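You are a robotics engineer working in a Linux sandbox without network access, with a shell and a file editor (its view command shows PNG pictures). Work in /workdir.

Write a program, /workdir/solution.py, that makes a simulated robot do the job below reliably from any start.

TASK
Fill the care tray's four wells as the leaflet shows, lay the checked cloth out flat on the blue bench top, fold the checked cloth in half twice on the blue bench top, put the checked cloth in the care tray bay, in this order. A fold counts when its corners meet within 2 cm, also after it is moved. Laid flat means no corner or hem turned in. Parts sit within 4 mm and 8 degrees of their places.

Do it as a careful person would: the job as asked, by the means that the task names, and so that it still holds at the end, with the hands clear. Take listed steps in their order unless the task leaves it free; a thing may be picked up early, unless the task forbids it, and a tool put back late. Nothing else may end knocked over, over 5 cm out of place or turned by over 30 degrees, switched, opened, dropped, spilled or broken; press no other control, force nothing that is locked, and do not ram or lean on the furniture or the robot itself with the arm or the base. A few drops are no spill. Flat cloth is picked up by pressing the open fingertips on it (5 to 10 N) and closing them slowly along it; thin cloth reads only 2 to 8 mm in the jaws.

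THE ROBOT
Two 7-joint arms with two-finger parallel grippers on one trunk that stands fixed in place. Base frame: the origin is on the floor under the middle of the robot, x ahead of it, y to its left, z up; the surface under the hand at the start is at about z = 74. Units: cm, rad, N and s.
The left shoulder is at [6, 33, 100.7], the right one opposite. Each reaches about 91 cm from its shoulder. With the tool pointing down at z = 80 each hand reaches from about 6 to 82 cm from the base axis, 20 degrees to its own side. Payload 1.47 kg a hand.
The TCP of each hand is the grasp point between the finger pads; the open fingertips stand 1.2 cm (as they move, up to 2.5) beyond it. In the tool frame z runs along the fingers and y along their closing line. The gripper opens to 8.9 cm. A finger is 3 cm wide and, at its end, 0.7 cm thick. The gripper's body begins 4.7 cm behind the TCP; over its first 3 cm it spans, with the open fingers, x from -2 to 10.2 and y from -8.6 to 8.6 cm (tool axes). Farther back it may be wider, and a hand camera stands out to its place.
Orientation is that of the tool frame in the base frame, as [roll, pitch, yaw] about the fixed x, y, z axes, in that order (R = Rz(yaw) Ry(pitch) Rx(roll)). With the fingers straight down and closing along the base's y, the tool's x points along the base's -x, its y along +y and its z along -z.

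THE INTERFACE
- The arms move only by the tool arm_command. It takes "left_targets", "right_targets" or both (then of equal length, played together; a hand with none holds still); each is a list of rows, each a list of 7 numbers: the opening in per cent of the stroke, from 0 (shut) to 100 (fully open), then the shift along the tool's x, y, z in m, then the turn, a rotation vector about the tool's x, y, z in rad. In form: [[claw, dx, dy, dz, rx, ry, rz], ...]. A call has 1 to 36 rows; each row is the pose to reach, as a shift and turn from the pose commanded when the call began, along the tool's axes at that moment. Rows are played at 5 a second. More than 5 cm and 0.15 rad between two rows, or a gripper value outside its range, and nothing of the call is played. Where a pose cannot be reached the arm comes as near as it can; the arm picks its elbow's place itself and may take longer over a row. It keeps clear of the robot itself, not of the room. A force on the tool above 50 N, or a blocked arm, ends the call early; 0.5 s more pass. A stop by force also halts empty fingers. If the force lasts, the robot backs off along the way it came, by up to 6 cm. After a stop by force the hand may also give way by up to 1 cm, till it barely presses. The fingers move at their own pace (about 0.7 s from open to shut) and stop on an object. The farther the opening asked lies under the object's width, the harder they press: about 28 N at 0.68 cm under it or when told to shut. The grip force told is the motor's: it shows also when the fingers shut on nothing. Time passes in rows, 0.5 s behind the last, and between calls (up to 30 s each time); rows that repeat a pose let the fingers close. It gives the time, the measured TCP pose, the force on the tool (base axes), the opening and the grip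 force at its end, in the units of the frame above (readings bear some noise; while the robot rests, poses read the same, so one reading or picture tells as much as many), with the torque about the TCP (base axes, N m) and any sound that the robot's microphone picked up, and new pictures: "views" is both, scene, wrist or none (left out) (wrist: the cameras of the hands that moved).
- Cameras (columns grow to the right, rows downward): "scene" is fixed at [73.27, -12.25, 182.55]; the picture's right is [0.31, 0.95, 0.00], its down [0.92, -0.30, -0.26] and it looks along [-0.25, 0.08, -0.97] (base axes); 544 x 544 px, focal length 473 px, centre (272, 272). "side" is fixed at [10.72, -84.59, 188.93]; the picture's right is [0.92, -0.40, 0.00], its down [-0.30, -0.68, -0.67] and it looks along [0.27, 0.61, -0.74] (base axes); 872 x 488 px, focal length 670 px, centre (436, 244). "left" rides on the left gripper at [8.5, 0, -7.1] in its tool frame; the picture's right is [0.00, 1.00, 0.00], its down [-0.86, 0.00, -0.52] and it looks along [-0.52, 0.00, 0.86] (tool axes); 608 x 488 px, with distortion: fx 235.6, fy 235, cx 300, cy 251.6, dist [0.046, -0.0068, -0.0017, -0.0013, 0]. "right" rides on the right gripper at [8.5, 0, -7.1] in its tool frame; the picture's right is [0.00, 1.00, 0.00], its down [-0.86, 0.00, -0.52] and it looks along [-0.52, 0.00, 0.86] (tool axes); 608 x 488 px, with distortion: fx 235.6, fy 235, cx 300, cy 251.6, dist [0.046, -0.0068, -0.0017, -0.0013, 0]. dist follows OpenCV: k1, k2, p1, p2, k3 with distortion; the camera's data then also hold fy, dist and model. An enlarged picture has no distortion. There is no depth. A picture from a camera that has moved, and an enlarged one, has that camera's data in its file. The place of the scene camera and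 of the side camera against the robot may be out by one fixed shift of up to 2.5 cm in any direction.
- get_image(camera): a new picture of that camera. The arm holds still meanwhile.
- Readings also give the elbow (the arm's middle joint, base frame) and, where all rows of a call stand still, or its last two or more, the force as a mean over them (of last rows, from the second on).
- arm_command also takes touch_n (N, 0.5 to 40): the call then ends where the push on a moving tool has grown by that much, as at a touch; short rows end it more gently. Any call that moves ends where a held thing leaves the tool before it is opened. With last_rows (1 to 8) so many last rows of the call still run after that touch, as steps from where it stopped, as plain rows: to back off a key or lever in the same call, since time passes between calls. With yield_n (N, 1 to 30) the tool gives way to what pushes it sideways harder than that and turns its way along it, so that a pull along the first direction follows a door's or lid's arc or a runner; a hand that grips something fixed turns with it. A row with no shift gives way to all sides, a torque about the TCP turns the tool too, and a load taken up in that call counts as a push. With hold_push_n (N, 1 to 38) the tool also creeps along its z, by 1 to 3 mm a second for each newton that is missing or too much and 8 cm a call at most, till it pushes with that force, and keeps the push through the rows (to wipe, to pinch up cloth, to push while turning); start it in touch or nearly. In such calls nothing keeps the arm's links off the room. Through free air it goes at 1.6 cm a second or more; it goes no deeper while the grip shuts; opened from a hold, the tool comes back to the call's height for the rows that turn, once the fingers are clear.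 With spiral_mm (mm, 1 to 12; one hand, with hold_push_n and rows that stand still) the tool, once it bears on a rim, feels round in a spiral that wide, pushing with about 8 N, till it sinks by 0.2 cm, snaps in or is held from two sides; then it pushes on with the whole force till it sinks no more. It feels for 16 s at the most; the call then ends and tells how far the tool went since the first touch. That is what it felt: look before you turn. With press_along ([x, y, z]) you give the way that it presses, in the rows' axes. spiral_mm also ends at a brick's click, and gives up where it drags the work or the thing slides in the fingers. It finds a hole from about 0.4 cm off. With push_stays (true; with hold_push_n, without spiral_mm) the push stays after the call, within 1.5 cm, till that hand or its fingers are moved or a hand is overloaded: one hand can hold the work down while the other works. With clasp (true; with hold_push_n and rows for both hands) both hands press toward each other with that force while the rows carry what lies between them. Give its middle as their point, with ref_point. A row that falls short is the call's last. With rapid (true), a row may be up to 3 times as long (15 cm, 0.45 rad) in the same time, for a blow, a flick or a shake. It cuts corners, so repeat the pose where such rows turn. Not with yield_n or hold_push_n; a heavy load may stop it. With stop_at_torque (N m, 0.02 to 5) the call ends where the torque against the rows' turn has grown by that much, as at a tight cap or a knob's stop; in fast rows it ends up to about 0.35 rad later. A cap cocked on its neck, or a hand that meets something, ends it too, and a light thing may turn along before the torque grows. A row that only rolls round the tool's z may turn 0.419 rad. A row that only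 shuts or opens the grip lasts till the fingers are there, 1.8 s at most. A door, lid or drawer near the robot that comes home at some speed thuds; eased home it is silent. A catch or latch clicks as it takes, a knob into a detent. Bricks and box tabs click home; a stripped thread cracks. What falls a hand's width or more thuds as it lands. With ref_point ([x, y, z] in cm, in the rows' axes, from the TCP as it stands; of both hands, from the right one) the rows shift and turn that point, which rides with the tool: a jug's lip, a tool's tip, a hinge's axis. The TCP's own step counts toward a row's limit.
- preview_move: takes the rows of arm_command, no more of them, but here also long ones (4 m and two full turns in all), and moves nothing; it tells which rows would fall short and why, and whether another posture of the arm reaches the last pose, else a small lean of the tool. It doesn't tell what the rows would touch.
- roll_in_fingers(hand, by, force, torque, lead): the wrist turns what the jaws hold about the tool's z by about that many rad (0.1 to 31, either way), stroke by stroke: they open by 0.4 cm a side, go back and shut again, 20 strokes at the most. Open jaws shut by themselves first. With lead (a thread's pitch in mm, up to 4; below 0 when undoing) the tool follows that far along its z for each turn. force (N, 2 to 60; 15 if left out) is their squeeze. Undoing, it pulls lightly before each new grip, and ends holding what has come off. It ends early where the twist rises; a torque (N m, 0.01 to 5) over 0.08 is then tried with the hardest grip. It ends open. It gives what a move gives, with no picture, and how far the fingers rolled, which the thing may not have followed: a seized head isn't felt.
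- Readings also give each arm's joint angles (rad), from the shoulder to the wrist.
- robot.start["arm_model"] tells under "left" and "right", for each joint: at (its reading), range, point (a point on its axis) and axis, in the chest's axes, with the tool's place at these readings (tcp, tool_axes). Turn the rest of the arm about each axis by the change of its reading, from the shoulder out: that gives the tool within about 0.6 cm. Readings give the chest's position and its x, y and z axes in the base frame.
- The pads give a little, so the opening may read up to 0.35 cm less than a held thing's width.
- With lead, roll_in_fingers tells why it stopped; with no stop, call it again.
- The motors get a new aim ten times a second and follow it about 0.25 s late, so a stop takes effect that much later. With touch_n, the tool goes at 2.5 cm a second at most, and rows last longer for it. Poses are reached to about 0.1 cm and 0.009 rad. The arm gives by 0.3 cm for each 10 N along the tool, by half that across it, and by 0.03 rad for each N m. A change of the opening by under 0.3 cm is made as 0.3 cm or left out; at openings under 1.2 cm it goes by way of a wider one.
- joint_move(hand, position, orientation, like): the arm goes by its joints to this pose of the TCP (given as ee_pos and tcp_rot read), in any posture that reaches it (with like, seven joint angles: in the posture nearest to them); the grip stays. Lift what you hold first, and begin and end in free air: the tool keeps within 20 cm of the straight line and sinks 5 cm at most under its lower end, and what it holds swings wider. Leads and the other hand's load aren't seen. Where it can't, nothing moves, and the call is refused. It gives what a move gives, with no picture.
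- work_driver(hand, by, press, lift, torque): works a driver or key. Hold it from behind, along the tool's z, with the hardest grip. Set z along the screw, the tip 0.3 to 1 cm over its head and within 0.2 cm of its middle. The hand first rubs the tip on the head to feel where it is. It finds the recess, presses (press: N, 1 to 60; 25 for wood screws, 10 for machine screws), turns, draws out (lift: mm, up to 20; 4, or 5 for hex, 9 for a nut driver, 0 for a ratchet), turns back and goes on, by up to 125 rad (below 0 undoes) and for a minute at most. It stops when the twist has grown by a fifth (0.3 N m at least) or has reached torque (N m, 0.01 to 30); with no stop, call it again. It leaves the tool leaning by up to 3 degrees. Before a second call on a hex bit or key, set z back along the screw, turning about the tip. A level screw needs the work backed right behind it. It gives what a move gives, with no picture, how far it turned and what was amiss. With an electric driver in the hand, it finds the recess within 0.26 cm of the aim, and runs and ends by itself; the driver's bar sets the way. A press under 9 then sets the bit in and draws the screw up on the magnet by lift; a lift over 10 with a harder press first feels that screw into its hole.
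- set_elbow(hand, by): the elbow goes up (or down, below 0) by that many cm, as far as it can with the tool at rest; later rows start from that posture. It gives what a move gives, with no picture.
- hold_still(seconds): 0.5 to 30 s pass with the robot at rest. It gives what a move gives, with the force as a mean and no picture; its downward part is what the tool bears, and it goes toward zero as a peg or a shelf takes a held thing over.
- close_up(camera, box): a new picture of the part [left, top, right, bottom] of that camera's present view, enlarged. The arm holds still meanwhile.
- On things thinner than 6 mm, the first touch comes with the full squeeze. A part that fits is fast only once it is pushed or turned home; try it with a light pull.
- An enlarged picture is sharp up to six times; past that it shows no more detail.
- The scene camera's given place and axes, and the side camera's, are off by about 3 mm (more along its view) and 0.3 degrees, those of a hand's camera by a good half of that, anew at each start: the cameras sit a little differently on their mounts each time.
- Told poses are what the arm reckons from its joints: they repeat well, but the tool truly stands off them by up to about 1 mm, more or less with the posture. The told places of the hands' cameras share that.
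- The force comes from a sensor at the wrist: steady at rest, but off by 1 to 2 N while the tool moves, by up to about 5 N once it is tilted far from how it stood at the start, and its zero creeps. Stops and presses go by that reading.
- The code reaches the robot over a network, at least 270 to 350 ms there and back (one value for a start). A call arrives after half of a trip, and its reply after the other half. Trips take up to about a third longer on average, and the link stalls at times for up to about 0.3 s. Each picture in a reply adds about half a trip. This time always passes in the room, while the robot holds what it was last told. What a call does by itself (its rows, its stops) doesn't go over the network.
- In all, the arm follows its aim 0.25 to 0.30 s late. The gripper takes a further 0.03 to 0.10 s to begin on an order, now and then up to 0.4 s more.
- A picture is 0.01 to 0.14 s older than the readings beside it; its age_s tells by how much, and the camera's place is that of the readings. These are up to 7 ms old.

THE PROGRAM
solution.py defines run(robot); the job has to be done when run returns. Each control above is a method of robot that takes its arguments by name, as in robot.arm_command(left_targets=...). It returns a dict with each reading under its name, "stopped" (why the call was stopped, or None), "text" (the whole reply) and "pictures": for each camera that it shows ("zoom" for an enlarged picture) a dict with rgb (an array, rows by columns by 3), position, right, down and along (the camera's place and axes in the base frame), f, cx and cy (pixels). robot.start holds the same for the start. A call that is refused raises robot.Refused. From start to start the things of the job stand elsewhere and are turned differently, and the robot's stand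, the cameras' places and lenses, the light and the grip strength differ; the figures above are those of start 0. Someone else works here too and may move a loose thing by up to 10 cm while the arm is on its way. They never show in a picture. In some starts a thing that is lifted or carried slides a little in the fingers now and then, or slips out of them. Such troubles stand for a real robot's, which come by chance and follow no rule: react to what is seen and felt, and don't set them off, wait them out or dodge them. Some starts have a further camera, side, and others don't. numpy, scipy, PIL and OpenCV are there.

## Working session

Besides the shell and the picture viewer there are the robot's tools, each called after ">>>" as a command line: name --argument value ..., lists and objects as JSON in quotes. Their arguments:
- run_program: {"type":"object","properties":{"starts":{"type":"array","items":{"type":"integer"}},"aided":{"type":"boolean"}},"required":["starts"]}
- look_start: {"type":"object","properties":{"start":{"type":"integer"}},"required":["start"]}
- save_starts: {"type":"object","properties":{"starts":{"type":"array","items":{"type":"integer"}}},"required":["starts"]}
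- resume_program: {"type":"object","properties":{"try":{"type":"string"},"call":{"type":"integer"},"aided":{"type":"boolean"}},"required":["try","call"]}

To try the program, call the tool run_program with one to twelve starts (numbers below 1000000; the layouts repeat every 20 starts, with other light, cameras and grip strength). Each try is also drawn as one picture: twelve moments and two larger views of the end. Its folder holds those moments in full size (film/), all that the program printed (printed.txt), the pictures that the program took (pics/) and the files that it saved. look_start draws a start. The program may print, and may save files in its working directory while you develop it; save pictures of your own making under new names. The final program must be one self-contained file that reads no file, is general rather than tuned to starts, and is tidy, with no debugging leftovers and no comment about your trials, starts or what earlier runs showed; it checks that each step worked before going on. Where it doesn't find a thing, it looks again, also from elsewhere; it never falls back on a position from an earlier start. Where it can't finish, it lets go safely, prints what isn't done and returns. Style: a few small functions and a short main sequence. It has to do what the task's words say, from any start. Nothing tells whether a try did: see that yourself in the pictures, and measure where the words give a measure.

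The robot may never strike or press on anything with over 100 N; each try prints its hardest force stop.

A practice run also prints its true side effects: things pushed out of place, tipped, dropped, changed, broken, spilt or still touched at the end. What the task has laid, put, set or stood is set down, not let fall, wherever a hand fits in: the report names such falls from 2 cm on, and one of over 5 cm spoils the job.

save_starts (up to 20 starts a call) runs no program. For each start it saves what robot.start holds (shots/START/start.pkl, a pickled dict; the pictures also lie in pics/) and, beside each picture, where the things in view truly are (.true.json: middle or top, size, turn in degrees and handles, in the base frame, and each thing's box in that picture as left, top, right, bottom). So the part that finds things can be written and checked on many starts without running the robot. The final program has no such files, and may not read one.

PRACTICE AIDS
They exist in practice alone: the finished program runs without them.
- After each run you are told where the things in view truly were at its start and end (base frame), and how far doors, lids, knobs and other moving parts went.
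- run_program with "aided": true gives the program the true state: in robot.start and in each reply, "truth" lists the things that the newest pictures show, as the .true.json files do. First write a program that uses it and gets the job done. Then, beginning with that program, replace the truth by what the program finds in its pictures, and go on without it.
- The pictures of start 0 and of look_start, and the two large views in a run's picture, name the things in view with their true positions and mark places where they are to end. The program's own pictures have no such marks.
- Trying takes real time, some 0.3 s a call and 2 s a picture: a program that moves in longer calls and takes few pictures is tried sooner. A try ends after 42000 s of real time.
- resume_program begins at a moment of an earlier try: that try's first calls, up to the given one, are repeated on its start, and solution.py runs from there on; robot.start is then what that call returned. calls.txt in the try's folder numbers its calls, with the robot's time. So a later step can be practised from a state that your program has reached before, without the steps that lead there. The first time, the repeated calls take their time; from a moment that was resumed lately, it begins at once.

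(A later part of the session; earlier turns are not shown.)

```bash
cd /workdir; ls; wc -l src/*.py dev/*.py; cat mk.sh; cat src/m0_head.py src/m1_motion.py
```

```text
__pycache__
data
dev
last.sh
mk.sh
mont.py
pics
runs
shots
solution.py
src
src_038
src_044
src_048
src_054
start0
view
    36 src/m0_head.py
   196 src/m1_motion.py
   106 src/m2_view.py
   215 src/m3_find.py
   247 src/m4_fill.py
   131 src/m5_cloth.py
   376 src/m6_spread.py
   114 src/m7_fold.py
   132 dev/base.py
    15 dev/c1.py
    52 dev/dbg.py
    25 dev/e1.py
    32 dev/e10.py
    15 dev/e11.py
    30 dev/e12.py
    20 dev/e13.py
    40 dev/e2.py
    16 dev/e3.py
    36 dev/e4.py
    31 dev/e5.py
    15 dev/e6.py
    16 dev/e7.py
    29 dev/e8.py
    18 dev/e9.py
     7 dev/f1.py
    19 dev/f2.py
    10 dev/g1.py
    19 dev/hist.py
    28 dev/kin.py
    28 dev/lib2.py
    14 dev/lib3.py
    25 dev/lib4.py
    12 dev/look1.py
    10 dev/looks.py
    15 dev/off.py
    16 dev/ortho.py
     1 dev/r.py
     8 dev/rect.py
     8 dev/t_all.py
    10 dev/t_bay.py
     6 dev/t_bench.py
    21 dev/t_brush.py
     5 dev/t_clear.py
    28 dev/t_cloth.py
    10 dev/t_find.py
     7 dev/t_lie.py
    10 dev/t_mask.py
    18 dev/t_plan.py
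    12 dev/t_rounds.py
    15 dev/t_tray.py
    19 dev/t_tuck.py
     4 dev/v.py
    28 dev/x1.py
    28 dev/x10.py
    15 dev/x11.py
    20 dev/x12.py
    19 dev/x13.py
    19 dev/x2.py
    18 dev/x3.py
    17 dev/x4.py
    25 dev/x5.py
    10 dev/x6.py
     6 dev/x7.py
     9 dev/x8.py
    22 dev/x9.py
    14 dev/xh.py
  2578 total
#!/bin/bash
cat "$@" > /workdir/solution.py
"""Fill the care tray, spread the checked cloth, fold it twice and lay it in the tray's bay.

Lengths are in cm, angles in degrees, heights are counted from the bench top.
"""
from collections import namedtuple
from itertools import chain, combinations, product

import cv2
import numpy as np
from scipy import ndimage, optimize, spatial
from scipy.spatial.transform import Rotation

DEBUG = True
BENCH_Z = 74.0
HANDS = ("left", "right")
SIDE = {"left": 1, "right": -1}
SHOULDER = {"left": np.array([6.0, 33.0, 100.7]), "right": np.array([6.0, -33.0, 100.7])}
FINGERTIP = 2.5      # how far the fingertips stand beyond the TCP
STROKE = 8.88        # the jaws' full opening
LENS = np.array([8.5, 0, -7.0])      # a hand's camera in the tool frame, and its axes
LENS_AXES = np.array([[0, 1, 0], [-0.856, 0, -0.517], [-0.517, 0, 0.856]])

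TRAY = np.array([14.6, 11.55])       # half its length and width
RIM, WELL_FLOOR, BAY_FLOOR = 2.8, 1.4, 0.6
BAY, BAY_HALF = np.array([-3.05, 0]), 10.75      # in the tray's frame, like the wells and the block they are in
BLOCK, BLOCK_HALF = np.array([11.2, 0]), np.array([3.4, 11.55])

# The parts in the leaflet's order. Body is the height of the widest stretch, hold that of the fingertips
# in a grasp; rounds are the circles (height, radius) that show from above, the uppermost first.
Part = namedtuple("Part", "name radius height body hold rounds well")
PARTS = (Part("flax oil bottle", 1.8, 9.9, 6.2, 3.6, ((9.8, 1.05), (6.0, 1.8)), (10.9, 8.25)),
         Part("wax tin", 2.5, 3.4, 3.4, 1.5, ((3.3, 2.47), (3.4, 1.9)), (10.9, 2.7)),
         Part("scouring salt jar", 1.95, 7.0, 7.0, 3.0, ((6.9, 1.9),), (10.9, -2.95)),
         Part("pot brush", 2.2, 7.1, 3.5, 1.6, ((6.5, 1.63), (3.5, 2.2)), (10.9, -8.15)))
BOTTLE, TIN, JAR, BRUSH = PARTS
PLAY = 0.1                           # between a part and the wall of its well


class Trouble(Exception):
    """A step cannot be finished."""


# ---------------------------------------------------------------- geometry

def heading(angle):
    return np.array([np.cos(np.radians(angle)), np.sin(np.radians(angle))])


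def angle_of(v):
    return float(np.degrees(np.arctan2(v[1], v[0])))


def wrap(angle, period=360):
    return (angle + period / 2) % period - period / 2


def length(v):
    return float(np.linalg.norm(v))


def unit(v):
    return np.asarray(v, float) / max(length(v), 1e-9)


def turned(points, angle):
    """Points in the plane, turned about the origin."""
    return np.asarray(points, float) @ np.array([heading(angle), heading(angle + 90)])


def bearing(hand, xy):
    """The direction in which a place lies from a hand's shoulder."""
    return angle_of(np.asarray(xy[:2]) - SHOULDER[hand][:2])


def spot(xy, height, yaw, grip, lean=(0, 0)):
    """A hand's pose: where its fingertips are, which way its camera side faces,
    its opening in per cent, and by how much its fingers lean toward x and y."""
    return np.array([xy[0], xy[1], height, yaw, grip, lean[0], lean[1]], float)


def tool_pose(s):
    """The TCP's position and axes at a spot."""
    upright = Rotation.from_euler("xyz", [180, 0, s[3]], degrees=True)
    axes = (Rotation.from_rotvec([s[6], -s[5], 0], degrees=True) * upright).as_matrix()
    return np.array([s[0], s[1], BENCH_Z + s[2]]) - FINGERTIP * axes[:, 2], axes


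def reach_left(hand, s, shifts=np.zeros((1, 2))):
    """How much of the arm's reach is to spare at a spot, for each of some shifts of it."""
    position, axes = tool_pose(s)
    arm = position + np.c_[shifts, np.zeros(len(shifts))] - 24.7 * axes[:, 2] - SHOULDER[hand]
    sideways = arm - np.outer(arm @ axes[:, 2], axes[:, 2])
    return 62.5 - np.linalg.norm(arm - 7.6 * sideways / np.linalg.norm(sideways, axis=1, keepdims=True), axis=1)


def reaching(hand, s, level=False):
    """The spot with its fingers leaning outward as far as the arm's reach needs; if level, both tips stay at one height."""
    s, outward = s.copy(), heading(bearing(hand, s))
    if level:
        outward = heading(s[3]) * np.sign(heading(s[3]) @ outward)
    for _ in range(20 if level else 50):
        if reach_left(hand, s)[0] > 0:
            break
        s[5:] += outward
    return s


def posture(model, chest, position, axes):
    """Joint angles that reach a pose with the elbow up."""
    points = np.array(model["point"]) + chest
    joints = np.array(model["axis"])
    aim = np.radians(angle_of(position - points[0]))
    turn = wrap(np.arctan2(axes[1, 0], axes[0, 0]) - aim, 2 * np.pi)
    low, high = np.array(model["range"]).T + [[0.05], [-0.05]]

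    def miss(q):
        tcp = np.array(model["tcp"]) + chest
        tool = np.array(model["tool_axes"]).T
        for i in reversed(range(7)):
            step = Rotation.from_rotvec(joints[i] * (q[i] - model["at"][i])).as_matrix()
            tcp, tool = points[i] + step @ (tcp - points[i]), step @ tool
        return np.r_[(tcp - position) / 30, Rotation.from_matrix(tool @ axes.T).as_rotvec(), 0.02 * q[2]]

    guess = np.array([aim, 0, 0, 1.6, 0, 1.5, -turn]) * [joints[0, 2], 1, 1, 1, 1, 1, joints[0, 2]]
    return optimize.least_squares(miss, np.clip(guess, low, high), bounds=(low, high)).x


# ---------------------------------------------------------------- moving

class Rig:
    """The robot with its newest readings."""

    def __init__(self, robot):
        self.robot = robot
        self.now = robot.start
        self.lens_error = {h: np.zeros(3) for h in HANDS}
        self.grip = {h: round(100 * min(1, self.opening(h) / STROKE)) * (self.opening(h) > 1.2) for h in HANDS}

    def call(self, control, **arguments):
        reply = getattr(self.robot, control)(**arguments)
        if "left_ee_pos" in reply:
            self.now = reply
        return reply

    def opening(self, hand):
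        return self.now[hand + "_opening"]

    def force(self, hand):
        return np.array(self.now[hand + "_force"])

    def pose(self, hand):
        axes = Rotation.from_euler("xyz", self.now[hand + "_tcp_rot"]).as_matrix()
        return np.array(self.now[hand + "_ee_pos"], float), axes

    def at(self, hand):
        """The hand's present spot; its yaw tells how far the wrist is wound up."""
        position, axes = self.pose(hand)
        tip = position + FINGERTIP * axes[:, 2]
        lean = unit(axes[:2, 2]) * np.degrees(np.arccos(np.clip(-axes[2, 2], -1, 1)))
        yaw = angle_of(Rotation.from_rotvec([-lean[1], lean[0], 0], degrees=True).apply(axes[:, 0]))
        wound = bearing(hand, tip) + SIDE[hand] * np.degrees(self.now[hand + "_joint angles"][6])
        return spot(tip, tip[2] - BENCH_Z, wound + wrap(yaw - wound), self.grip[hand], lean)

    def shifted(self, hand, by=(0, 0), up=0, grip=None):
        s = self.at(hand)
        s[:3] += [by[0], by[1], up]
        s[4] = s[4] if grip is None else grip
        return s

    def rows(self, paths):
        """Paths of spots as the robot takes them: as shifts and turns from where each hand is."""
        rows = {}
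        for hand, path in paths.items():
            origin, frame = self.pose(hand)
            rows[hand + "_targets"] = [
                [float(grip), *(frame.T @ (position - origin) / 100).tolist(),
                 *Rotation.from_matrix(frame.T @ axes).as_rotvec().tolist()]
                for grip, position, axes in ((s[4], *tool_pose(s)) for s in path)]
        return rows

    def play(self, paths, **options):
        """Plays one spot a row. True if every hand got to its last one."""
        for first in range(0, len(next(iter(paths.values()))), 36):
            piece = {hand: path[first:first + 36] for hand, path in paths.items()}
            self.grip.update({hand: path[-1][4] for hand, path in piece.items()})
            if self.call("arm_command", **self.rows(piece), **options)["stopped"]:
                return False
            if "hold_push_n" not in options and any(
                    length(self.pose(hand)[0] - tool_pose(path[-1])[0]) > 0.8 for hand, path in piece.items()):
                return False
        return True

    def paths(self, ways, step, turn):
        """Fills in between each hand's spots, keeping the hands in step with each other."""
        last = {hand: self.at(hand) for hand in ways}
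        paths = {hand: [] for hand in ways}
        for targets in zip(*ways.values()):
            goal = {hand: reaching(hand, s) for hand, s in zip(ways, targets)}
            count = 1
            for hand, s in goal.items():
                s[3] = bearing(hand, s) + wrap(s[3] - bearing(hand, s))
                change = s - last[hand]
                count = max(count, length(change[:3]) / step, (abs(change[3]) + length(change[5:])) / turn)
            shares = np.linspace(0, 1, int(np.ceil(count)) + 1)[1:]
            for hand, s in goal.items():
                paths[hand] += [last[hand] + share * (s - last[hand]) for share in shares]
            last = goal
        return paths

    def move(self, ways, step=4.0, rest=0, **options):
        """Takes each hand through its list of spots."""
        return self.play({hand: path + path[-1:] * rest for hand, path in self.paths(ways, step, 7.5).items()}, **options)

    def can_move(self, ways):
        try:
            reply = self.call("preview_move", **self.rows(self.paths(ways, 40, 60)))
        except self.robot.Refused as e:
            if DEBUG: print('   preview refused', str(e)[:150])
            return False
        if DEBUG: print('   preview', reply['text'][:260].replace('\n', ' '))
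        return not any("short" in name for name in reply)

    def swing(self, hand, s):
        """Takes a hand to a spot by its joints, which also brings the elbow back up."""
        position, axes = tool_pose(reaching(hand, s))
        like = posture(self.robot.start["arm_model"][hand], np.array(self.now["chest position"]), position, axes)
        try:
            self.call("joint_move", hand=hand, position=position.tolist(), like=like.tolist(),
                      orientation=Rotation.from_matrix(axes).as_euler("xyz").tolist())
        except self.robot.Refused:
            return False
        return self.grip[hand] == s[4] or self.move({hand: [s]})
```

```bash
cd /workdir; cat src/m2_view.py src/m4_fill.py
```

```text
# ---------------------------------------------------------------- looking

def tints(rgb):
    red, green, blue = np.moveaxis(np.log(rgb + 6), -1, 0)
    return np.stack([red - blue, green - (red + blue) / 2, (red + green + blue) / 3], axis=-1)


def ramp(values, low, high):
    """Rises from 0 at low to 1 at high."""
    return np.clip((values - low) / (high - low), 0, 1)


class View:
    """An enlarged picture together with its camera."""

    def __init__(self, picture, shift=(0, 0, 0)):
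        self.rgb = picture["rgb"].astype(np.float32)
        self.eye = np.array(picture["position"]) - [0, 0, BENCH_Z] + shift
        self.axes = np.array([picture[name] for name in ("right", "down", "along")])
        self.focus, self.middle = picture["f"], np.array([picture["cx"], picture["cy"]])
        seen = tints(self.rgb[::4, ::4]).reshape(-1, 3)
        plain = (np.abs(seen[:, 1]) < 0.09) & (seen[:, 2] > 3.3)
        blue = seen[plain & (seen[:, 0] < np.clip(np.median(seen[:, 0]) + 0.08, -0.03, 0.2))]
        self.bench = np.median(blue if len(blue) else seen, axis=0)

    def colours(self, xy, height):
        """The colours seen at a grid of places; black where the picture ends."""
        points = np.concatenate([xy, np.broadcast_to(height, xy.shape[:2])[..., None]], axis=2)
        local = (points - self.eye) @ self.axes.T
        pixels = self.middle + self.focus * local[..., :2] / np.maximum(local[..., 2:], 1e-3) - 0.5
        return cv2.remap(self.rgb, pixels.astype(np.float32), None, cv2.INTER_LINEAR)

    def tints(self, xy, height):
        """Warmth, greenness and lightness at a grid of places, each against the bench's."""
        return np.moveaxis(tints(self.colours(xy, height)) - self.bench, 2, 0)


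def grid(centre, reach, cell):
    """A square grid of places round a centre: rows run along x, columns along y."""
    line = cell * np.arange(-round(reach / cell), round(reach / cell) + 1)
    return np.stack(np.meshgrid(line, line, indexing="ij"), axis=2) + centre


def cell_of(places):
    return places[1, 0, 0] - places[0, 0, 0]


def snapshot(rig, hand, centre, reach, height=0):
    """An enlarged picture of a round patch, from where the hand is."""
    position, axes = rig.pose(hand)
    rim = np.array([[*(centre + reach * heading(a)), BENCH_Z + height] for a in range(0, 360, 15)])
    local = ((rim - position) @ axes - LENS) @ LENS_AXES.T
    lens = rig.robot.start["pictures"][hand]
    pixels = [lens["cx"], lens["cy"]] + lens["f"] * local[:, :2] / np.maximum(local[:, 2:], 1)
    size = np.array(lens["rgb"].shape[1::-1])
    box = np.r_[np.clip(pixels.min(0), 0, size - 40), np.clip(pixels.max(0), 40, size)]
    picture = rig.call("close_up", camera=hand, box=box.astype(int).tolist())["pictures"]["zoom"]
    return View(picture, axes @ rig.lens_error[hand])


def vantage(xy, height, yaw, grip, tilt=0):
    """The spot that puts a hand's camera straight over a place; a tilt turns it to face down."""
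    s = spot(xy, height, yaw, grip, tilt * heading(yaw))
    position, axes = tool_pose(s)
    s[:2] += xy - (position + axes @ LENS)[:2]
    return s


def circle(radius, centre=(0, 0)):
    """An outline as rows of a point and the normal there."""
    return np.array([[*(centre + radius * heading(a)), *heading(a)] for a in np.arange(0, 360, 1.0)])


def oblong(half, centre=(0, 0)):
    return np.array([[*(centre + half * (n + along * n[::-1])), *n] for n in np.array([[1, 0], [0, 1], [-1, 0], [0, -1]])
                     for along in np.linspace(-1, 1, 250)])


def edge_match(view, outline, height, places, turn=0):
    """For each place of a grid, the share of an outline, laid round it, that runs along edges in the picture."""
    outline = turned(outline.reshape(-1, 2), turn).reshape(-1, 4)
    cell = cell_of(places)
    margin = int(np.abs(outline[:, :2]).max() / cell) + 4
    wider = grid(places.mean((0, 1)), (len(places) // 2 + margin) * cell, cell)
    tones = np.log(cv2.GaussianBlur(view.colours(wider, height), (0, 0), 1) + 6)
    tones += 1.5 * (tones - tones.mean(2, keepdims=True))
    gx, gy = np.gradient(tones, axis=(0, 1))
    tensor = np.stack([gx * gx, gx * gy, gy * gy]).mean(3)
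    tensor /= tensor[0] + tensor[2] + 0.04 ** 2
    nx, ny = outline[:, 2:].T
    rows, columns = np.round(outline[:, :2].T / cell).astype(int) + margin
    score = 0
    for layer, weights in zip(tensor, (nx * nx - ny * ny, 4 * nx * ny, ny * ny - nx * nx)):
        kernel = np.zeros((2 * margin + 1,) * 2, np.float32)
        np.add.at(kernel, (rows, columns), weights / len(outline))
        score = score + cv2.matchTemplate(layer, kernel, cv2.TM_CCORR)
    return score


def peak(score, places):
    """The best place, as the middle of the top of the score's highest hill, and its score."""
    best = np.unravel_index(np.argmax(score), score.shape)
    hills = ndimage.label(score >= score[best] - 0.1 * abs(score[best]))[0]
    return places[hills == hills[best]].mean(0), float(score[best])


# ---------------------------------------------------------------- filling the wells

HOVER = 10.0         # the fingertips' height over what the camera measures


def jaws(width):
    return float(np.clip(100 * width / STROKE, 0, 100))


def hand_points(s):
    """Points on the outside of the fingers, the gripper's body, the wrist and the camera at a spot."""
    half = s[4] * STROKE / 200
    fingers = [(x, side * (half + out), z) for x in (-1.5, 0, 1.5) for side in (-1, 1)
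               for out, z in ((0.7, 2.3), (1.2, 0), (2.2, -2.3))]
    body = [(x, y * (half + 4.2), -4.7) for x in (-2, 2, 6, 10.5) for y in np.linspace(-1, 1, 7)]
    wrist = [(*(5 * heading(angle)), z) for angle in range(0, 360, 45) for z in (-11, -17, -23)]
    camera = [(x, y, -11) for x in (8.5, 12) for y in (-2, 2)]
    position, axes = tool_pose(s)
    return position - [0, 0, BENCH_Z] + np.array(fingers + body + wrist + camera) @ axes.T


def plan_grasp(things, part):
    """The grasp with the most room round the hand and the part square in the jaws.

    A fallen part is taken with the fingers leaning toward its foot, so that it can be stood up."""
    xy, base, fallen = things.parts[part]
    outward = bearing("right", xy)
    if fallen is None:
        choices = [spot(xy, base + part.hold, outward + turn, jaws(2 * part.radius + 1.6))
                   for turn in range(-160, 161, 10)]
    else:
        xy = xy + (0.7 * part.body - part.height / 2) * heading(fallen)
        yaws = outward + np.clip(wrap(np.array([fallen, fallen + 180]) - outward), -165, 165)
        choices = [spot(xy, base + 1, yaw, jaws(2 * part.radius + 2), -lean * heading(fallen))
                   for yaw, lean in ((yaws[0], 28), (yaws[0], 16), (yaws[0], 0), (yaws[1], 0))]

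    def merit(s):
        liking = -0.002 * abs(s[3] + 90) if fallen is None else -0.03 * s[5:] @ heading(fallen)
        return min(things.room(hand_points(s), part), 2) - 0.15 * abs(s[5:] @ heading(s[3] + 90)) + liking

    return max((reaching("right", s) for s in choices), key=merit)


def hover(rig, s, height):
    """Takes the right hand high over the parts to a spot at that height."""
    goal = s.copy()
    goal[2] = height
    rise(rig, "right", RIM + HOVER)
    if not rig.move({"right": [goal]}, step=4.5, rest=1):
        rise(rig, "right", 20)
        rig.swing("right", spot(SHOULDER["right"][:2] + 40 * heading(bearing("right", s)), 22, s[3], s[4]))
        rig.move({"right": [goal]}, rest=1)


def measure(view, rounds, base, near, reach, to_beat=0.4):
    """The exact middle of something round, or None."""
    places = grid(near, reach, 0.03)
    centre, score = peak(rounds_match(view, rounds, base, places), places)
    if DEBUG: print('   measure', np.round(centre, 2), round(score, 2))
    return centre if score > to_beat else None


def sight_well(rig, things, part, yaw=-90):
    """The middle of a part's well, seen from straight over it."""
    for _ in range(3):
        well = things.tray.place(part.well)
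        hover(rig, spot(well, 0, things.tray.turn + yaw, 80), RIM + HOVER)
        seen = measure(snapshot(rig, "right", well, 6, RIM), [(RIM, part.radius + PLAY)], 0, well, 1.2)
        if seen is not None:
            return seen
        survey(rig, things)
    raise Trouble(f"the well of the {part.name} is not to be seen")


def calibrate(rig, things):
    """Finds the right camera's offset on its mount by seeing one well from opposite sides."""
    first, second = (sight_well(rig, things, TIN, yaw) for yaw in (90, -90))
    error = rig.pose("right")[1].T @ np.r_[(first - second) / 2, 0]
    if DEBUG: print('  lens', error.round(2))
    if length(error) < 0.8:
        rig.lens_error["right"] += error


def aim(rig, things, part):
    """Brings the open hand over a part and returns the grasp, or None if the part is not there.

    Whether a part stands or has fallen is judged with the camera straight over it."""
    standing = part not in things.handled
    for _ in range(5):
        before, grasp = things.parts[part], plan_grasp(things, part)
        top = before.base + part.height
        hover(rig, grasp if standing else vantage(before.xy, 0, bearing("right", before.xy), 80), top + HOVER)
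        view = snapshot(rig, "right", before.xy, 10, top / 2)
        if not things.find_part(view, part, before.xy, 6, standing):
            return None
        xy, base, fallen = things.parts[part]
        if length(xy - before.xy) > 1.2:
            continue
        if fallen is not None:
            grasp = plan_grasp(things, part)
            hover(rig, grasp, top + HOVER)
            return grasp
        xy = measure(view, part.rounds, base, xy, 0.8) if standing else None
        if xy is not None:
            grasp[:3] = *xy, base + part.hold
            return grasp
        standing = True
    return None


def holds(rig, part):
    return abs(rig.opening("right") - 2 * part.radius + 0.15) < 0.4


def grip_part(rig, part, closed):
    width = 2 * part.radius + (-0.7 if closed else 1.2)
    rig.move({"right": [rig.shifted("right", grip=jaws(width))]}, rest=2 * closed)
    return holds(rig, part)


def pick(rig, things, part):
    """Grips a part. Returns the grasp, or None with the hand open."""
    grasp = aim(rig, things, part) if part in things.parts else None
    if grasp is None:
        return None
    things.handled.add(part)
    over = grasp + [0, 0, part.height - part.hold + 1, 0, 0, 0, 0]
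    if (rig.move({"right": [over]}, step=3) and rig.move({"right": [grasp]}, step=0.5, rest=1, touch_n=5)
            and grip_part(rig, part, True)):
        if DEBUG: info(rig, ['right'], 'grip')
        return grasp
    grip_part(rig, part, False)
    return None


def carry(rig, things, part, end):
    """Takes the held part to a spot, by the lowest way that keeps it and the hand clear."""
    start = rig.at("right")
    foot = np.c_[part.radius * circle(1)[::30, :2], np.zeros(12)]
    ahead, across = heading(things.tray.turn), heading(things.tray.turn + 90)
    along = (start[:2] - end[:2]) @ across
    detours = [((0, 0), (0, 0)), (-8 * across, -8 * across)]
    detours += [(out * ahead + share * along * across, out * ahead) for share in (0, 1) for out in (8, -9)]
    for lift, detour in ((lift, detour) for lift in (RIM + 1.2, 9.5, 12.5) for detour in detours):
        way = np.array([start, end, end, end])
        way[1:3, :2] += detour
        way[:, 2] = lift + part.hold
        samples = np.vstack([np.linspace(a, b, 20) for a, b in zip(way, way[1:])])
        if all(things.room(np.vstack([hand_points(s), foot + [s[0], s[1], lift]]), part) > 0.7 for s in samples):
            break
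    else:
        way[1:3, :2] = end[:2]
    if DEBUG: print('  way', np.round(way[:, :4]).tolist())
    return rig.move({"right": [*way, end]}, step=2, rest=2) and holds(rig, part)


def set_down(rig, part, depth):
    """Lowers the held part till it bears, and lets go."""
    rig.move({"right": [rig.shifted("right", up=-depth)]}, step=0.4, touch_n=3)
    grip_part(rig, part, False)


def insert(rig, part, end):
    """Lowers the held part into its well, feeling for the hole if it meets the rim."""
    def sunk():
        return RIM + part.hold - rig.at("right")[2] > 0.8

    if DEBUG: err(rig, part, end[:2])
    seat = end.copy()
    seat[2] = max(part.hold + WELL_FLOOR - 0.3, RIM - 0.2)
    rig.move({"right": [seat]}, step=0.4, touch_n=3)
    if DEBUG: info(rig, ['right'], 'down')
    if not sunk() and holds(rig, part):
        rig.play({"right": [rig.at("right")] * 5}, hold_push_n=8, spiral_mm=4)
        if DEBUG: info(rig, ['right'], 'spiral'); say('SPIRAL', part.name)
    return sunk()


def seated(rig, things, part):
    """Whether a part stands in its well. Only at that height do two views of it agree."""
    well, top = things.tray.place(part.well), WELL_FLOOR + part.height
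    yaw, seen = things.tray.turn - 90, []
    for aside in (6, -4):
        hover(rig, vantage(well + aside * heading(yaw), 0, yaw, 80), top + HOVER)
        seen.append(measure(snapshot(rig, "right", well, 6, top / 2), part.rounds, WELL_FLOOR, well, 1.2, 0.3))
    return all(xy is not None for xy in seen) and length(seen[0] - seen[1]) < 0.3


def place(rig, things, part, grasp, well):
    """Takes the held part to its well. True if it is seen to stand in there; else it goes back where it was."""
    yaw = things.tray.turn - 90
    end = spot(well, RIM + part.hold + 0.6, yaw, rig.grip["right"], (grasp[5:] @ heading(grasp[3])) * heading(yaw))
    if carry(rig, things, part, end) and insert(rig, part, end):
        grip_part(rig, part, False)
        left_at = rig.at("right")
        if seated(rig, things, part):
            return True
        hover(rig, left_at, WELL_FLOOR + part.height + 3)
        rig.move({"right": [left_at]}, step=0.5, touch_n=5)
        grip_part(rig, part, True)
    back = spot(grasp[:2], grasp[2] + 1.5, grasp[3], rig.grip["right"], grasp[5:])
    if holds(rig, part) and carry(rig, things, part, back):
        set_down(rig, part, 2)
    else:
        grip_part(rig, part, False)
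    return False


def stand_up(rig, things, part, grasp):
    """Stands the held, fallen part on free bench; if the grasp does not allow it, lays it there to be taken anew."""
    fallen, grip = things.parts[part].fallen, rig.grip["right"]
    lean = -grasp[5:] @ heading(fallen)
    places = [things.tray.place((x, y)) for x in (6, 11) for y in (22, 26, 31)]
    if lean > 12:
        ends = [spot(xy, 0.7 * part.body + 1.5, 0, grip, (90 - lean, 0)) for xy in places]
    else:
        ends = [spot(xy, 2.5, grasp[3] - fallen + 90, grip, turned(grasp[5:], 90 - fallen)) for xy in places]
    end = max(ends, key=lambda s: min(things.room(np.vstack([hand_points(s), [*s[:2], 0]]), part), 5))
    lifted, over = rig.at("right"), end.copy()
    lifted[2] = over[2] = 14
    turning = np.r_[over[:5], turned(lifted[5:], over[3] - lifted[3])]
    if rig.move({"right": [lifted, turning, over, end]}, step=2.5, rest=1) and holds(rig, part):
        set_down(rig, part, 3)
        rig.move({"right": [rig.shifted("right", -7 * rig.pose("right")[1][:2, 2], 4)]}, step=2)
    elif holds(rig, part):
        set_down(rig, part, rig.at("right")[2])
    rise(rig, "right", 20)


def fill_well(rig, things, part):
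    for attempt in range(10):
        well = sight_well(rig, things, part)
        grasp = pick(rig, things, part)
        if grasp is not None and things.parts[part].fallen is not None:
            if DEBUG: say('STANDUP', part.name)
            stand_up(rig, things, part, grasp)
        elif grasp is not None and place(rig, things, part, grasp, well):
            break
        if DEBUG: say('RETRY', part.name, rig.now['t']); err(rig, part, np.zeros(2))
        survey(rig, things, attempt)
        if part in things.handled and seated(rig, things, part):
            break
    else:
        raise Trouble(f"the {part.name} is not in its well")
    things.note_placed([part])
```

```bash
cd /workdir; cat src/m3_find.py src/m5_cloth.py
```

```text
# ---------------------------------------------------------------- finding the tray and the parts

# Where a part is: its middle, the height of what it rests on, and where its top points if it has fallen over.
Lie = namedtuple("Lie", "xy base fallen")
LOOKOUTS = np.array([(52., -25), (60, -8), (60, -42), (42, -35), (45, 5)])


class Tray(namedtuple("Tray", "centre turn")):
    def place(self, point):
        return self.centre + turned(point, self.turn)

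    def distance(self, xy, centre=(0, 0), half=TRAY):
        """How far places lie outside the tray, or outside a given oblong of it."""
        return (np.abs(turned(xy - self.place(centre), -self.turn)) - half).max(-1)


def find_tray(view, near, reach):
    """The tray by its outline and wells, or None."""
    outline = np.vstack([oblong(TRAY)] + [circle(part.radius + PLAY, part.well) for part in PARTS])
    places = grid(near, reach, 0.2)
    centre, score, turn = max(((*peak(edge_match(view, outline, RIM, places, turn), places), turn)
                               for turn in range(-40, 41, 2)), key=lambda found: found[1])
    return Tray(centre, turn) if score > 0.5 else None


def find_leaflet(view, tray):
    """The x of the leaflet's foot and the y of its left end, or None."""
    places = grid(tray.centre + [TRAY[0] + 37, 0], 35, 0.5)
    warm, _, light = view.tints(places, 0)
    paper = ndimage.binary_closing((warm - 0.1 * light > 0.1) & (light > -2), np.ones((3, 7)))
    paper = ndimage.binary_opening(paper, np.ones((4, 40)))
    rows = np.flatnonzero(paper[:, len(places) // 2])
    if not len(rows):
        return None
    return places[rows[0], 0, 0] - 0.5, places[0, np.flatnonzero(paper[rows[0]:rows[0] + 4].any(0))[-1], 1]


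def disc_mean(values, radius, cell, hole=0.0):
    """The mean of a map over a disc or ring round each of its places."""
    distance = np.linalg.norm(grid(0, radius, cell), axis=2)
    kernel = ((distance <= radius) & (distance >= hole)).astype(np.float32)
    return cv2.filter2D(values.astype(np.float32), -1, kernel / kernel.sum())


def largest(mask):
    labels, count = ndimage.label(mask)
    return labels == 1 + np.argmax(np.bincount(labels.ravel())[1:]) if count else mask


def bare_bench(view, places):
    warm, green, light = view.tints(places, 0)
    return (warm < 0.17) & (np.abs(green) < 0.08) & (light > -1.8)


def bench_top(view, places):
    """Which places lie within the part of the bench that the picture shows."""
    bare = largest(ndimage.binary_opening(bare_bench(view, places), np.ones((7, 7))))
    hull = np.zeros(bare.shape, np.uint8)
    if bare.any():
        cv2.fillConvexPoly(hull, cv2.convexHull(cv2.findNonZero(bare.astype(np.uint8))), 1)
    return hull > 0


def top_colour(part, warm, green, light):
    """How well tints fit a part's cap, lid or knob."""
    if part is BOTTLE:
        return ramp(warm, 0.85, 0.6) * ramp(warm, -0.1, 0.1) * ramp(light, 0.5, 0.2)
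    if part is TIN:
        return ramp(green, -0.1, -0.25)
    if part is JAR:
        return ramp(warm - 0.28 * light, -0.1, -0.4)
    return ramp(warm, 0.2, 0.45) * ramp(warm, 1.5, 1.2) * ramp(green, -0.15, -0.05)


def body_colour(part, warm, green, _):
    if part is BOTTLE:
        return ramp(warm, 0.7, 1.2) * ramp(green, -0.25, -0.15)
    return ramp(warm, 0.2, 0.45) if part is BRUSH else ramp(warm, 0, 0.15)


def rounds_match(view, rounds, base, places):
    return np.mean([edge_match(view, circle(radius), base + height, places) for height, radius in rounds], axis=0)


def likeness(view, part, places, base, fallen):
    """How much the picture looks as if the part stood, or lay that way, at each place."""
    def share(colour, along, size):
        """The share of that colour round the point so far up the part."""
        if fallen is None:
            seen = view.tints(places, base + along)
        else:
            seen = view.tints(places + (along - part.height / 2) * heading(fallen), base + part.radius + 0.5)
        return disc_mean(colour(part, *seen), size, cell_of(places))

    if fallen is None:
        colours = share(top_colour, *part.rounds[0])
        if part in (BOTTLE, BRUSH):
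            colours *= ramp(share(body_colour, 0.6 * part.height, part.radius), 0, 0.25 if part is BOTTLE else 0.9)
        edge = rounds_match(view, part.rounds, base, places)
    else:
        colours = share(top_colour, part.height - 0.7, 0.6)
        for along in (0.8, 0.65 * part.height):
            colours *= ramp(share(body_colour, along, 0.8), 0, 0.7)
        body = oblong(np.array([part.body / 2, part.radius]), ((part.body - part.height) / 2, 0))
        edge = edge_match(view, body[250:], base + part.radius, places, fallen)
    if part is TIN:
        colours = ramp(colours, 0.3, 0.7)
    return colours * ramp(ndimage.maximum_filter(edge, 2), -0.1, 0.65)


class Things:
    """What is known of the bench, the tray, the leaflet and the parts."""

    def __init__(self):
        self.tray = self.leaflet = None
        self.parts, self.handled, self.placed = {}, set(), set()
        self.near_edge, self.left_edge = np.inf, -np.inf

    def note_bench(self, view, centre):
        """Widens the known part of the bench by what a picture shows of it."""
        places = grid(centre, 44, 0.4)
        bare = largest(ndimage.binary_opening(bare_bench(view, places), np.ones((4, 4))))
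        if bare.any():
            x, y = np.where(bare, places[..., 0], np.inf).min(0), np.where(bare, places[..., 1], -np.inf).max(1)
            self.near_edge = min(self.near_edge, np.percentile(x[np.isfinite(x)], 25) + 1)
            self.left_edge = max(self.left_edge, np.percentile(y[np.isfinite(y)], 75))

    def note_placed(self, parts):
        self.placed |= set(parts)
        self.parts.update({part: Lie(self.tray.place(part.well), WELL_FLOOR, None) for part in self.placed})

    def others(self, part):
        return {other: lie for other, lie in self.parts.items() if other is not part}

    def footings(self, view, part, places):
        """For the bench, the bay and the block of wells: its height, and how well a part could rest on each place."""
        free = np.ones(places.shape[:2])
        for other, lie in self.others(part).items():
            free *= np.linalg.norm(places - lie.xy, axis=2) > other.radius + part.radius - 1
        bench = ramp(disc_mean(bare_bench(view, places), part.radius + 3, cell_of(places), part.radius + 0.5), 0.1, 0.4)
        bench *= self.tray.distance(places) > part.radius - 1
        bench *= (places[..., 0] < self.leaflet[0] - 1) | (places[..., 1] > self.leaflet[1] + 2)
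        if np.ptp(places[..., 0]) > 30:
            bench *= ndimage.binary_erosion(bench_top(view, places), iterations=5)
        bay = self.tray.distance(places, BAY, BAY_HALF) < 0.5 - part.radius
        block = (self.tray.distance(places) < 0) & (self.tray.distance(places, BAY, BAY_HALF) > 0)
        on_wood = free * (0.65 if part is BRUSH else 0.85)
        return (0, free * bench), (BAY_FLOOR, on_wood * bay), (RIM, on_wood * block)

    def find_part(self, view, part, near, reach, standing=False, to_beat=0.5):
        """Notes where a part is and returns how well it shows there, or 0.

        A part that has been in the hand may have fallen anywhere."""
        places = grid(near, reach, 0.2)
        footings = self.footings(view, part, places)
        guesses = [(*footing, None) for footing in footings[:3 if part in self.handled else 1]]
        if part in self.handled and not standing:
            guesses += [(*footing, fallen) for footing in footings[:2] for fallen in range(0, 360, 15 if reach > 15 else 6)]
        best = 0
        for base, footing, fallen in guesses:
            if footing.max() > max(best, to_beat):
                xy, score = peak(footing * likeness(view, part, places, base, fallen), places)
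                if score > max(best, to_beat):
                    best, self.parts[part] = score, Lie(xy, base, fallen)
        if DEBUG: print('   find', part.name, best and (np.round(self.parts[part].xy, 1), *self.parts[part][1:]), round(best, 2))
        return best

    def room(self, points, part=None):
        """How far each set of points stays from everything but the given part."""
        xy, height = points[..., :2], points[..., 2]
        foot, end = self.leaflet
        tray = np.maximum(self.tray.distance(xy), -self.tray.distance(xy, BAY, BAY_HALF))
        gaps = [np.maximum(tray, height - RIM),
                np.max([foot + 0.36 * height - xy[..., 0], xy[..., 1] - end, height - 27], axis=0)]
        for other, lie in self.others(part).items():
            radius = other.radius if lie.fallen is None else other.height / 2
            gaps.append(np.maximum(np.linalg.norm(xy - lie.xy, axis=-1) - radius, height - lie.base - other.height))
        return np.min(gaps, axis=(0, -1))

    def free_bench(self, xy):
        """How far places lie within the free part of the bench."""
        foot, end = self.leaflet
        return np.min([xy[..., 0] - self.near_edge, self.left_edge - xy[..., 1], self.tray.distance(xy),
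                       xy[..., 1] - self.tray.centre[1], np.maximum(foot - xy[..., 0], xy[..., 1] - end)], axis=0)


def rise(rig, hand, height):
    if rig.at(hand)[2] < height - 1:
        rig.move({hand: [rig.shifted(hand, up=height - rig.at(hand)[2])]})


def survey(rig, things, first=0):
    """Finds the tray, the leaflet and the loose parts, from as many places as it takes."""
    rise(rig, "right", 20)
    things.tray = things.leaflet = None
    things.parts, views = {}, []
    sure = {part: 0.5 for part in (TIN, JAR, BOTTLE, BRUSH) if part not in things.placed}
    for lookout in np.roll(LOOKOUTS, -first, axis=0):
        rig.swing("right", vantage(lookout, 34, 0, 100, 31))
        views.append((snapshot(rig, "right", lookout, 44), lookout))
        things.note_bench(*views[-1])
        things.tray = things.tray or find_tray(*views[-1], 30)
        things.leaflet = things.leaflet or things.tray and find_leaflet(views[-1][0], things.tray)
        if things.leaflet:
            things.note_placed([])
            for (view, centre), part in product(views, sure):
                if sure[part] < 0.8:
                    sure[part] = max(sure[part], things.find_part(view, part, centre, 44, to_beat=sure[part]))
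            views = []
            if all(score >= 0.8 for score in sure.values()):
                break
    if not things.leaflet:
        raise Trouble("the tray and its leaflet are not to be seen")


# ---------------------------------------------------------------- seeing the cloth

CLOTH = 33.4         # the length of a hem
CHECK = CLOTH / 12   # from one red check to the next
FIRST_CHECK = 0.85   # from two of the hems to the first red check; from the other two it is half a period more
SCRAP = 0.05         # a patch under this share of the cloth is taken for something else
TRACE = 0.25         # between the points of an outline

# A place on a hem: the directions along the hem and into the cloth, the kinds (+1 or -1) of that hem and, at a
# corner, of the hem that runs inward, and how sure all this is.
Hold = namedtuple("Hold", "xy along inward kind side sure")


def cloth_mask(warm, green, light, glare, seen, on_tray, cell):
    """The cloth among the places seen. Its pale checks are told from worn paint by the edges round them."""
    seen = ndimage.binary_erosion(seen, iterations=3)
    unlike = warm - 0.15 * light - green
    bench = seen & (unlike < 0.08)
    if bench.any():
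        unlike += np.where(glare, 4, 0.6) * np.maximum(light - np.percentile(light[bench], 97), 0) * (warm > 0.1)
    unlike[on_tray] = np.minimum(unlike, 0.87 - warm - 2.5 * green + 0.28 * np.minimum(light, 0))[on_tray]
    checked = seen & (disc_mean(seen & (green < -0.17) & (light > -2.2), 2.7, cell) > 0.005)
    marks = np.zeros(seen.shape, np.int32)
    marks[ndimage.binary_erosion(~checked | (unlike < 0.08), border_value=1)] = 1
    marks[ndimage.binary_erosion(checked & (unlike > 0.33), iterations=2)] = 2
    tones = np.dstack([np.minimum(unlike, 0.45), 0.4 * light, 0 * light])
    cv2.watershed(np.clip(128 + 150 * tones, 0, 255).astype(np.uint8), marks)
    mask = largest(disc_mean(marks == 2, 0.3, cell) > 0.4)
    return ndimage.binary_fill_holes(disc_mean(disc_mean(mask, 1, cell) > 0.001, 1, cell) > 0.999)


class Cloth:
    """The cloth's outline and checks, as one picture shows them."""

    def __init__(self, view, places, tray, near_edge):
        height = 0.2 + BAY_FLOOR * (tray.distance(places) < 0)
        warm, green, light = (cv2.GaussianBlur(tint, (0, 0), 1) for tint in view.tints(places, height))
        colours = view.colours(places, height)
        seen = (colours.max(2) > 0) & (tray.distance(places, BLOCK, BLOCK_HALF) > 0) & (places[..., 0] > near_edge - 1.5)
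        self.places, self.cell = places, cell_of(places)
        self.red = (warm / 4 - green).astype(np.float32)
        mask = cloth_mask(warm, green, light, colours[..., 1] > 246, seen, tray.distance(places) < 1.5, self.cell)
        self.depth = ndimage.distance_transform_edt(mask) * self.cell
        self.share = mask.sum() * (self.cell / CLOTH) ** 2
        if self.share > SCRAP:
            self.centre = places[mask].mean(0)
            rim = max(cv2.findContours(mask.astype(np.uint8), cv2.RETR_EXTERNAL, cv2.CHAIN_APPROX_NONE)[0], key=len)
            rim = ndimage.gaussian_filter1d(places[rim[:, 0, 1], rim[:, 0, 0]], 2, axis=0, mode="wrap")
            run = np.r_[0, np.cumsum(np.linalg.norm(np.diff(rim, axis=0), axis=1))]
            self.outline = np.c_[tuple(np.interp(np.arange(0, run[-1], TRACE), run, values) for values in rim.T)]

    def inside(self, xy, depth):
        """The nearest place that lies so deep within the outline."""
        places = self.places[self.depth >= min(depth, self.depth.max())]
        return places[np.argmin(np.linalg.norm(places - xy, axis=1))]

    def stretch(self, index, start, end):
        """The outline from so many cm past one of its points to so many."""
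        steps = np.round(np.linspace(start, end, round(abs(end - start) / TRACE) + 1) / TRACE).astype(int)
        return self.outline.take(index + steps, axis=0, mode="wrap")

    def hem_match(self, origin, along, inward, depth):
        """Near +1 or -1 if the checks lie as they do beside a hem of that kind, else near 0."""
        ahead, deep = np.meshgrid(0.2 + np.arange(0, 2, 1 / 16) * CHECK, 0.2 + np.arange(0, depth, 1 / 16) * CHECK)
        cells = (origin + ahead[..., None] * along + deep[..., None] * inward - self.places[0, 0]) / self.cell
        red = cv2.remap(self.red, cells[..., ::-1].astype(np.float32), None, cv2.INTER_LINEAR)
        return float(np.mean(red * np.cos(2 * np.pi * (deep - FIRST_CHECK) / CHECK)) / (0.42 * red.std() + 0.002))

    def tips(self, span=3):
        """The outline's sharp points: their index and the angle there."""
        before, after = (np.roll(self.outline, round(way * span / TRACE), axis=0) - self.outline for way in (1, -1))
        angles = np.degrees(np.arctan2(cross(after, before), (after * before).sum(1))) % 360
        sharp = (angles == ndimage.minimum_filter1d(angles, round(span / TRACE), mode="wrap")) & (angles < 135)
        return [(index, angles[index]) for index in np.flatnonzero(sharp)]

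    def corner(self, index):
        """The two holds at a sharp point of the outline, one for each of its hems."""
        (a, first), (b, second) = (line_through(self.stretch(index, way * 0.75, way * 4)) for way in (1, -1))
        xy = self.outline[index]
        if cross(first, second) > 0.5:
            xy = a + first * cross(b - a, second) / cross(first, second)
        one, other = self.hem_match(xy, first, second, 2), self.hem_match(xy, second, first, 2)
        sure = min(abs(one), abs(other), 1) * ramp(abs(first @ second), 0.6, 0.25) * ramp(length(xy - self.outline[index]), 1.4, 0.7)
        return (Hold(xy, first, second, np.sign(one), np.sign(other), sure),
                Hold(xy, second, first, np.sign(other), np.sign(one), sure))

    def hem_end(self, index, way, kind):
        """Follows a hem from a corner. The farthest hold on it, and how far along that is."""
        found = None, 0
        for run in np.arange(4, CLOTH - 3):
            middle, along = line_through(self.stretch(index, way * (run - CHECK), way * (run + CHECK)))
            inward = turned(along, 90 * way)
            match = kind * self.hem_match(middle - CHECK * along, along, inward, 1)
            if match > 0.6:
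                found = Hold(middle, -along, inward, kind, 0, min(match, 1)), run
            elif run > found[1] + 4:
                break
        return found

    def oblong(self):
        """The corners of the four straight sides that fit the outline, and how far each is from the cloth."""
        box = cv2.boxPoints(cv2.minAreaRect(self.outline.astype(np.float32))).astype(float)
        sides = []
        for a, b in zip(box, np.roll(box, -1, axis=0)):
            share, off = (self.outline - a) @ (b - a) / length(b - a) ** 2, np.abs(cross(self.outline - a, unit(b - a)))
            near = (np.abs(share - 0.5) < 0.42) & (off < 2.5)
            sides.append(line_through(self.outline[near]) if near.sum() > 20 else (a, unit(b - a)))
        corners = np.array([a + u * cross(b - a, v) / cross(u, v) for (a, u), (b, v) in zip(sides[-1:] + sides, sides)])
        return corners, np.linalg.norm(self.outline[:, None] - corners, axis=2).min(0)

    def lies_folded(self, times, tuck=0.9):
        """Whether the outline is that of the cloth folded in half so many times, or flat with no deeper tuck at a corner."""
        corners, gaps = self.oblong()
        opposite = np.linalg.norm(corners - np.roll(corners, 1, axis=0), axis=1).reshape(2, 2)
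        excess = opposite[:, np.argsort(opposite.sum(0))] - CLOTH / np.array([(1, 1), (2, 1), (2, 2)][times])
        if times == 0:
            return self.share > 0.97 and excess.min() > -1.1 and excess.mean(0).min() > -0.6 and gaps.max() < tuck
        return self.share * 2 ** times > 0.92 and -1.3 < excess.min() and excess.max() < 1.2 and gaps.max() < 1.8


def cross(a, b):
    return a[..., 0] * b[..., 1] - a[..., 1] * b[..., 0]


def line_through(points):
    """The middle of some points, and the direction in which they run."""
    middle = points.mean(0)
    along = np.linalg.svd(points - middle)[2][0]
    return middle, along * np.sign(along @ (points[-1] - points[0]) + 1e-9)
```

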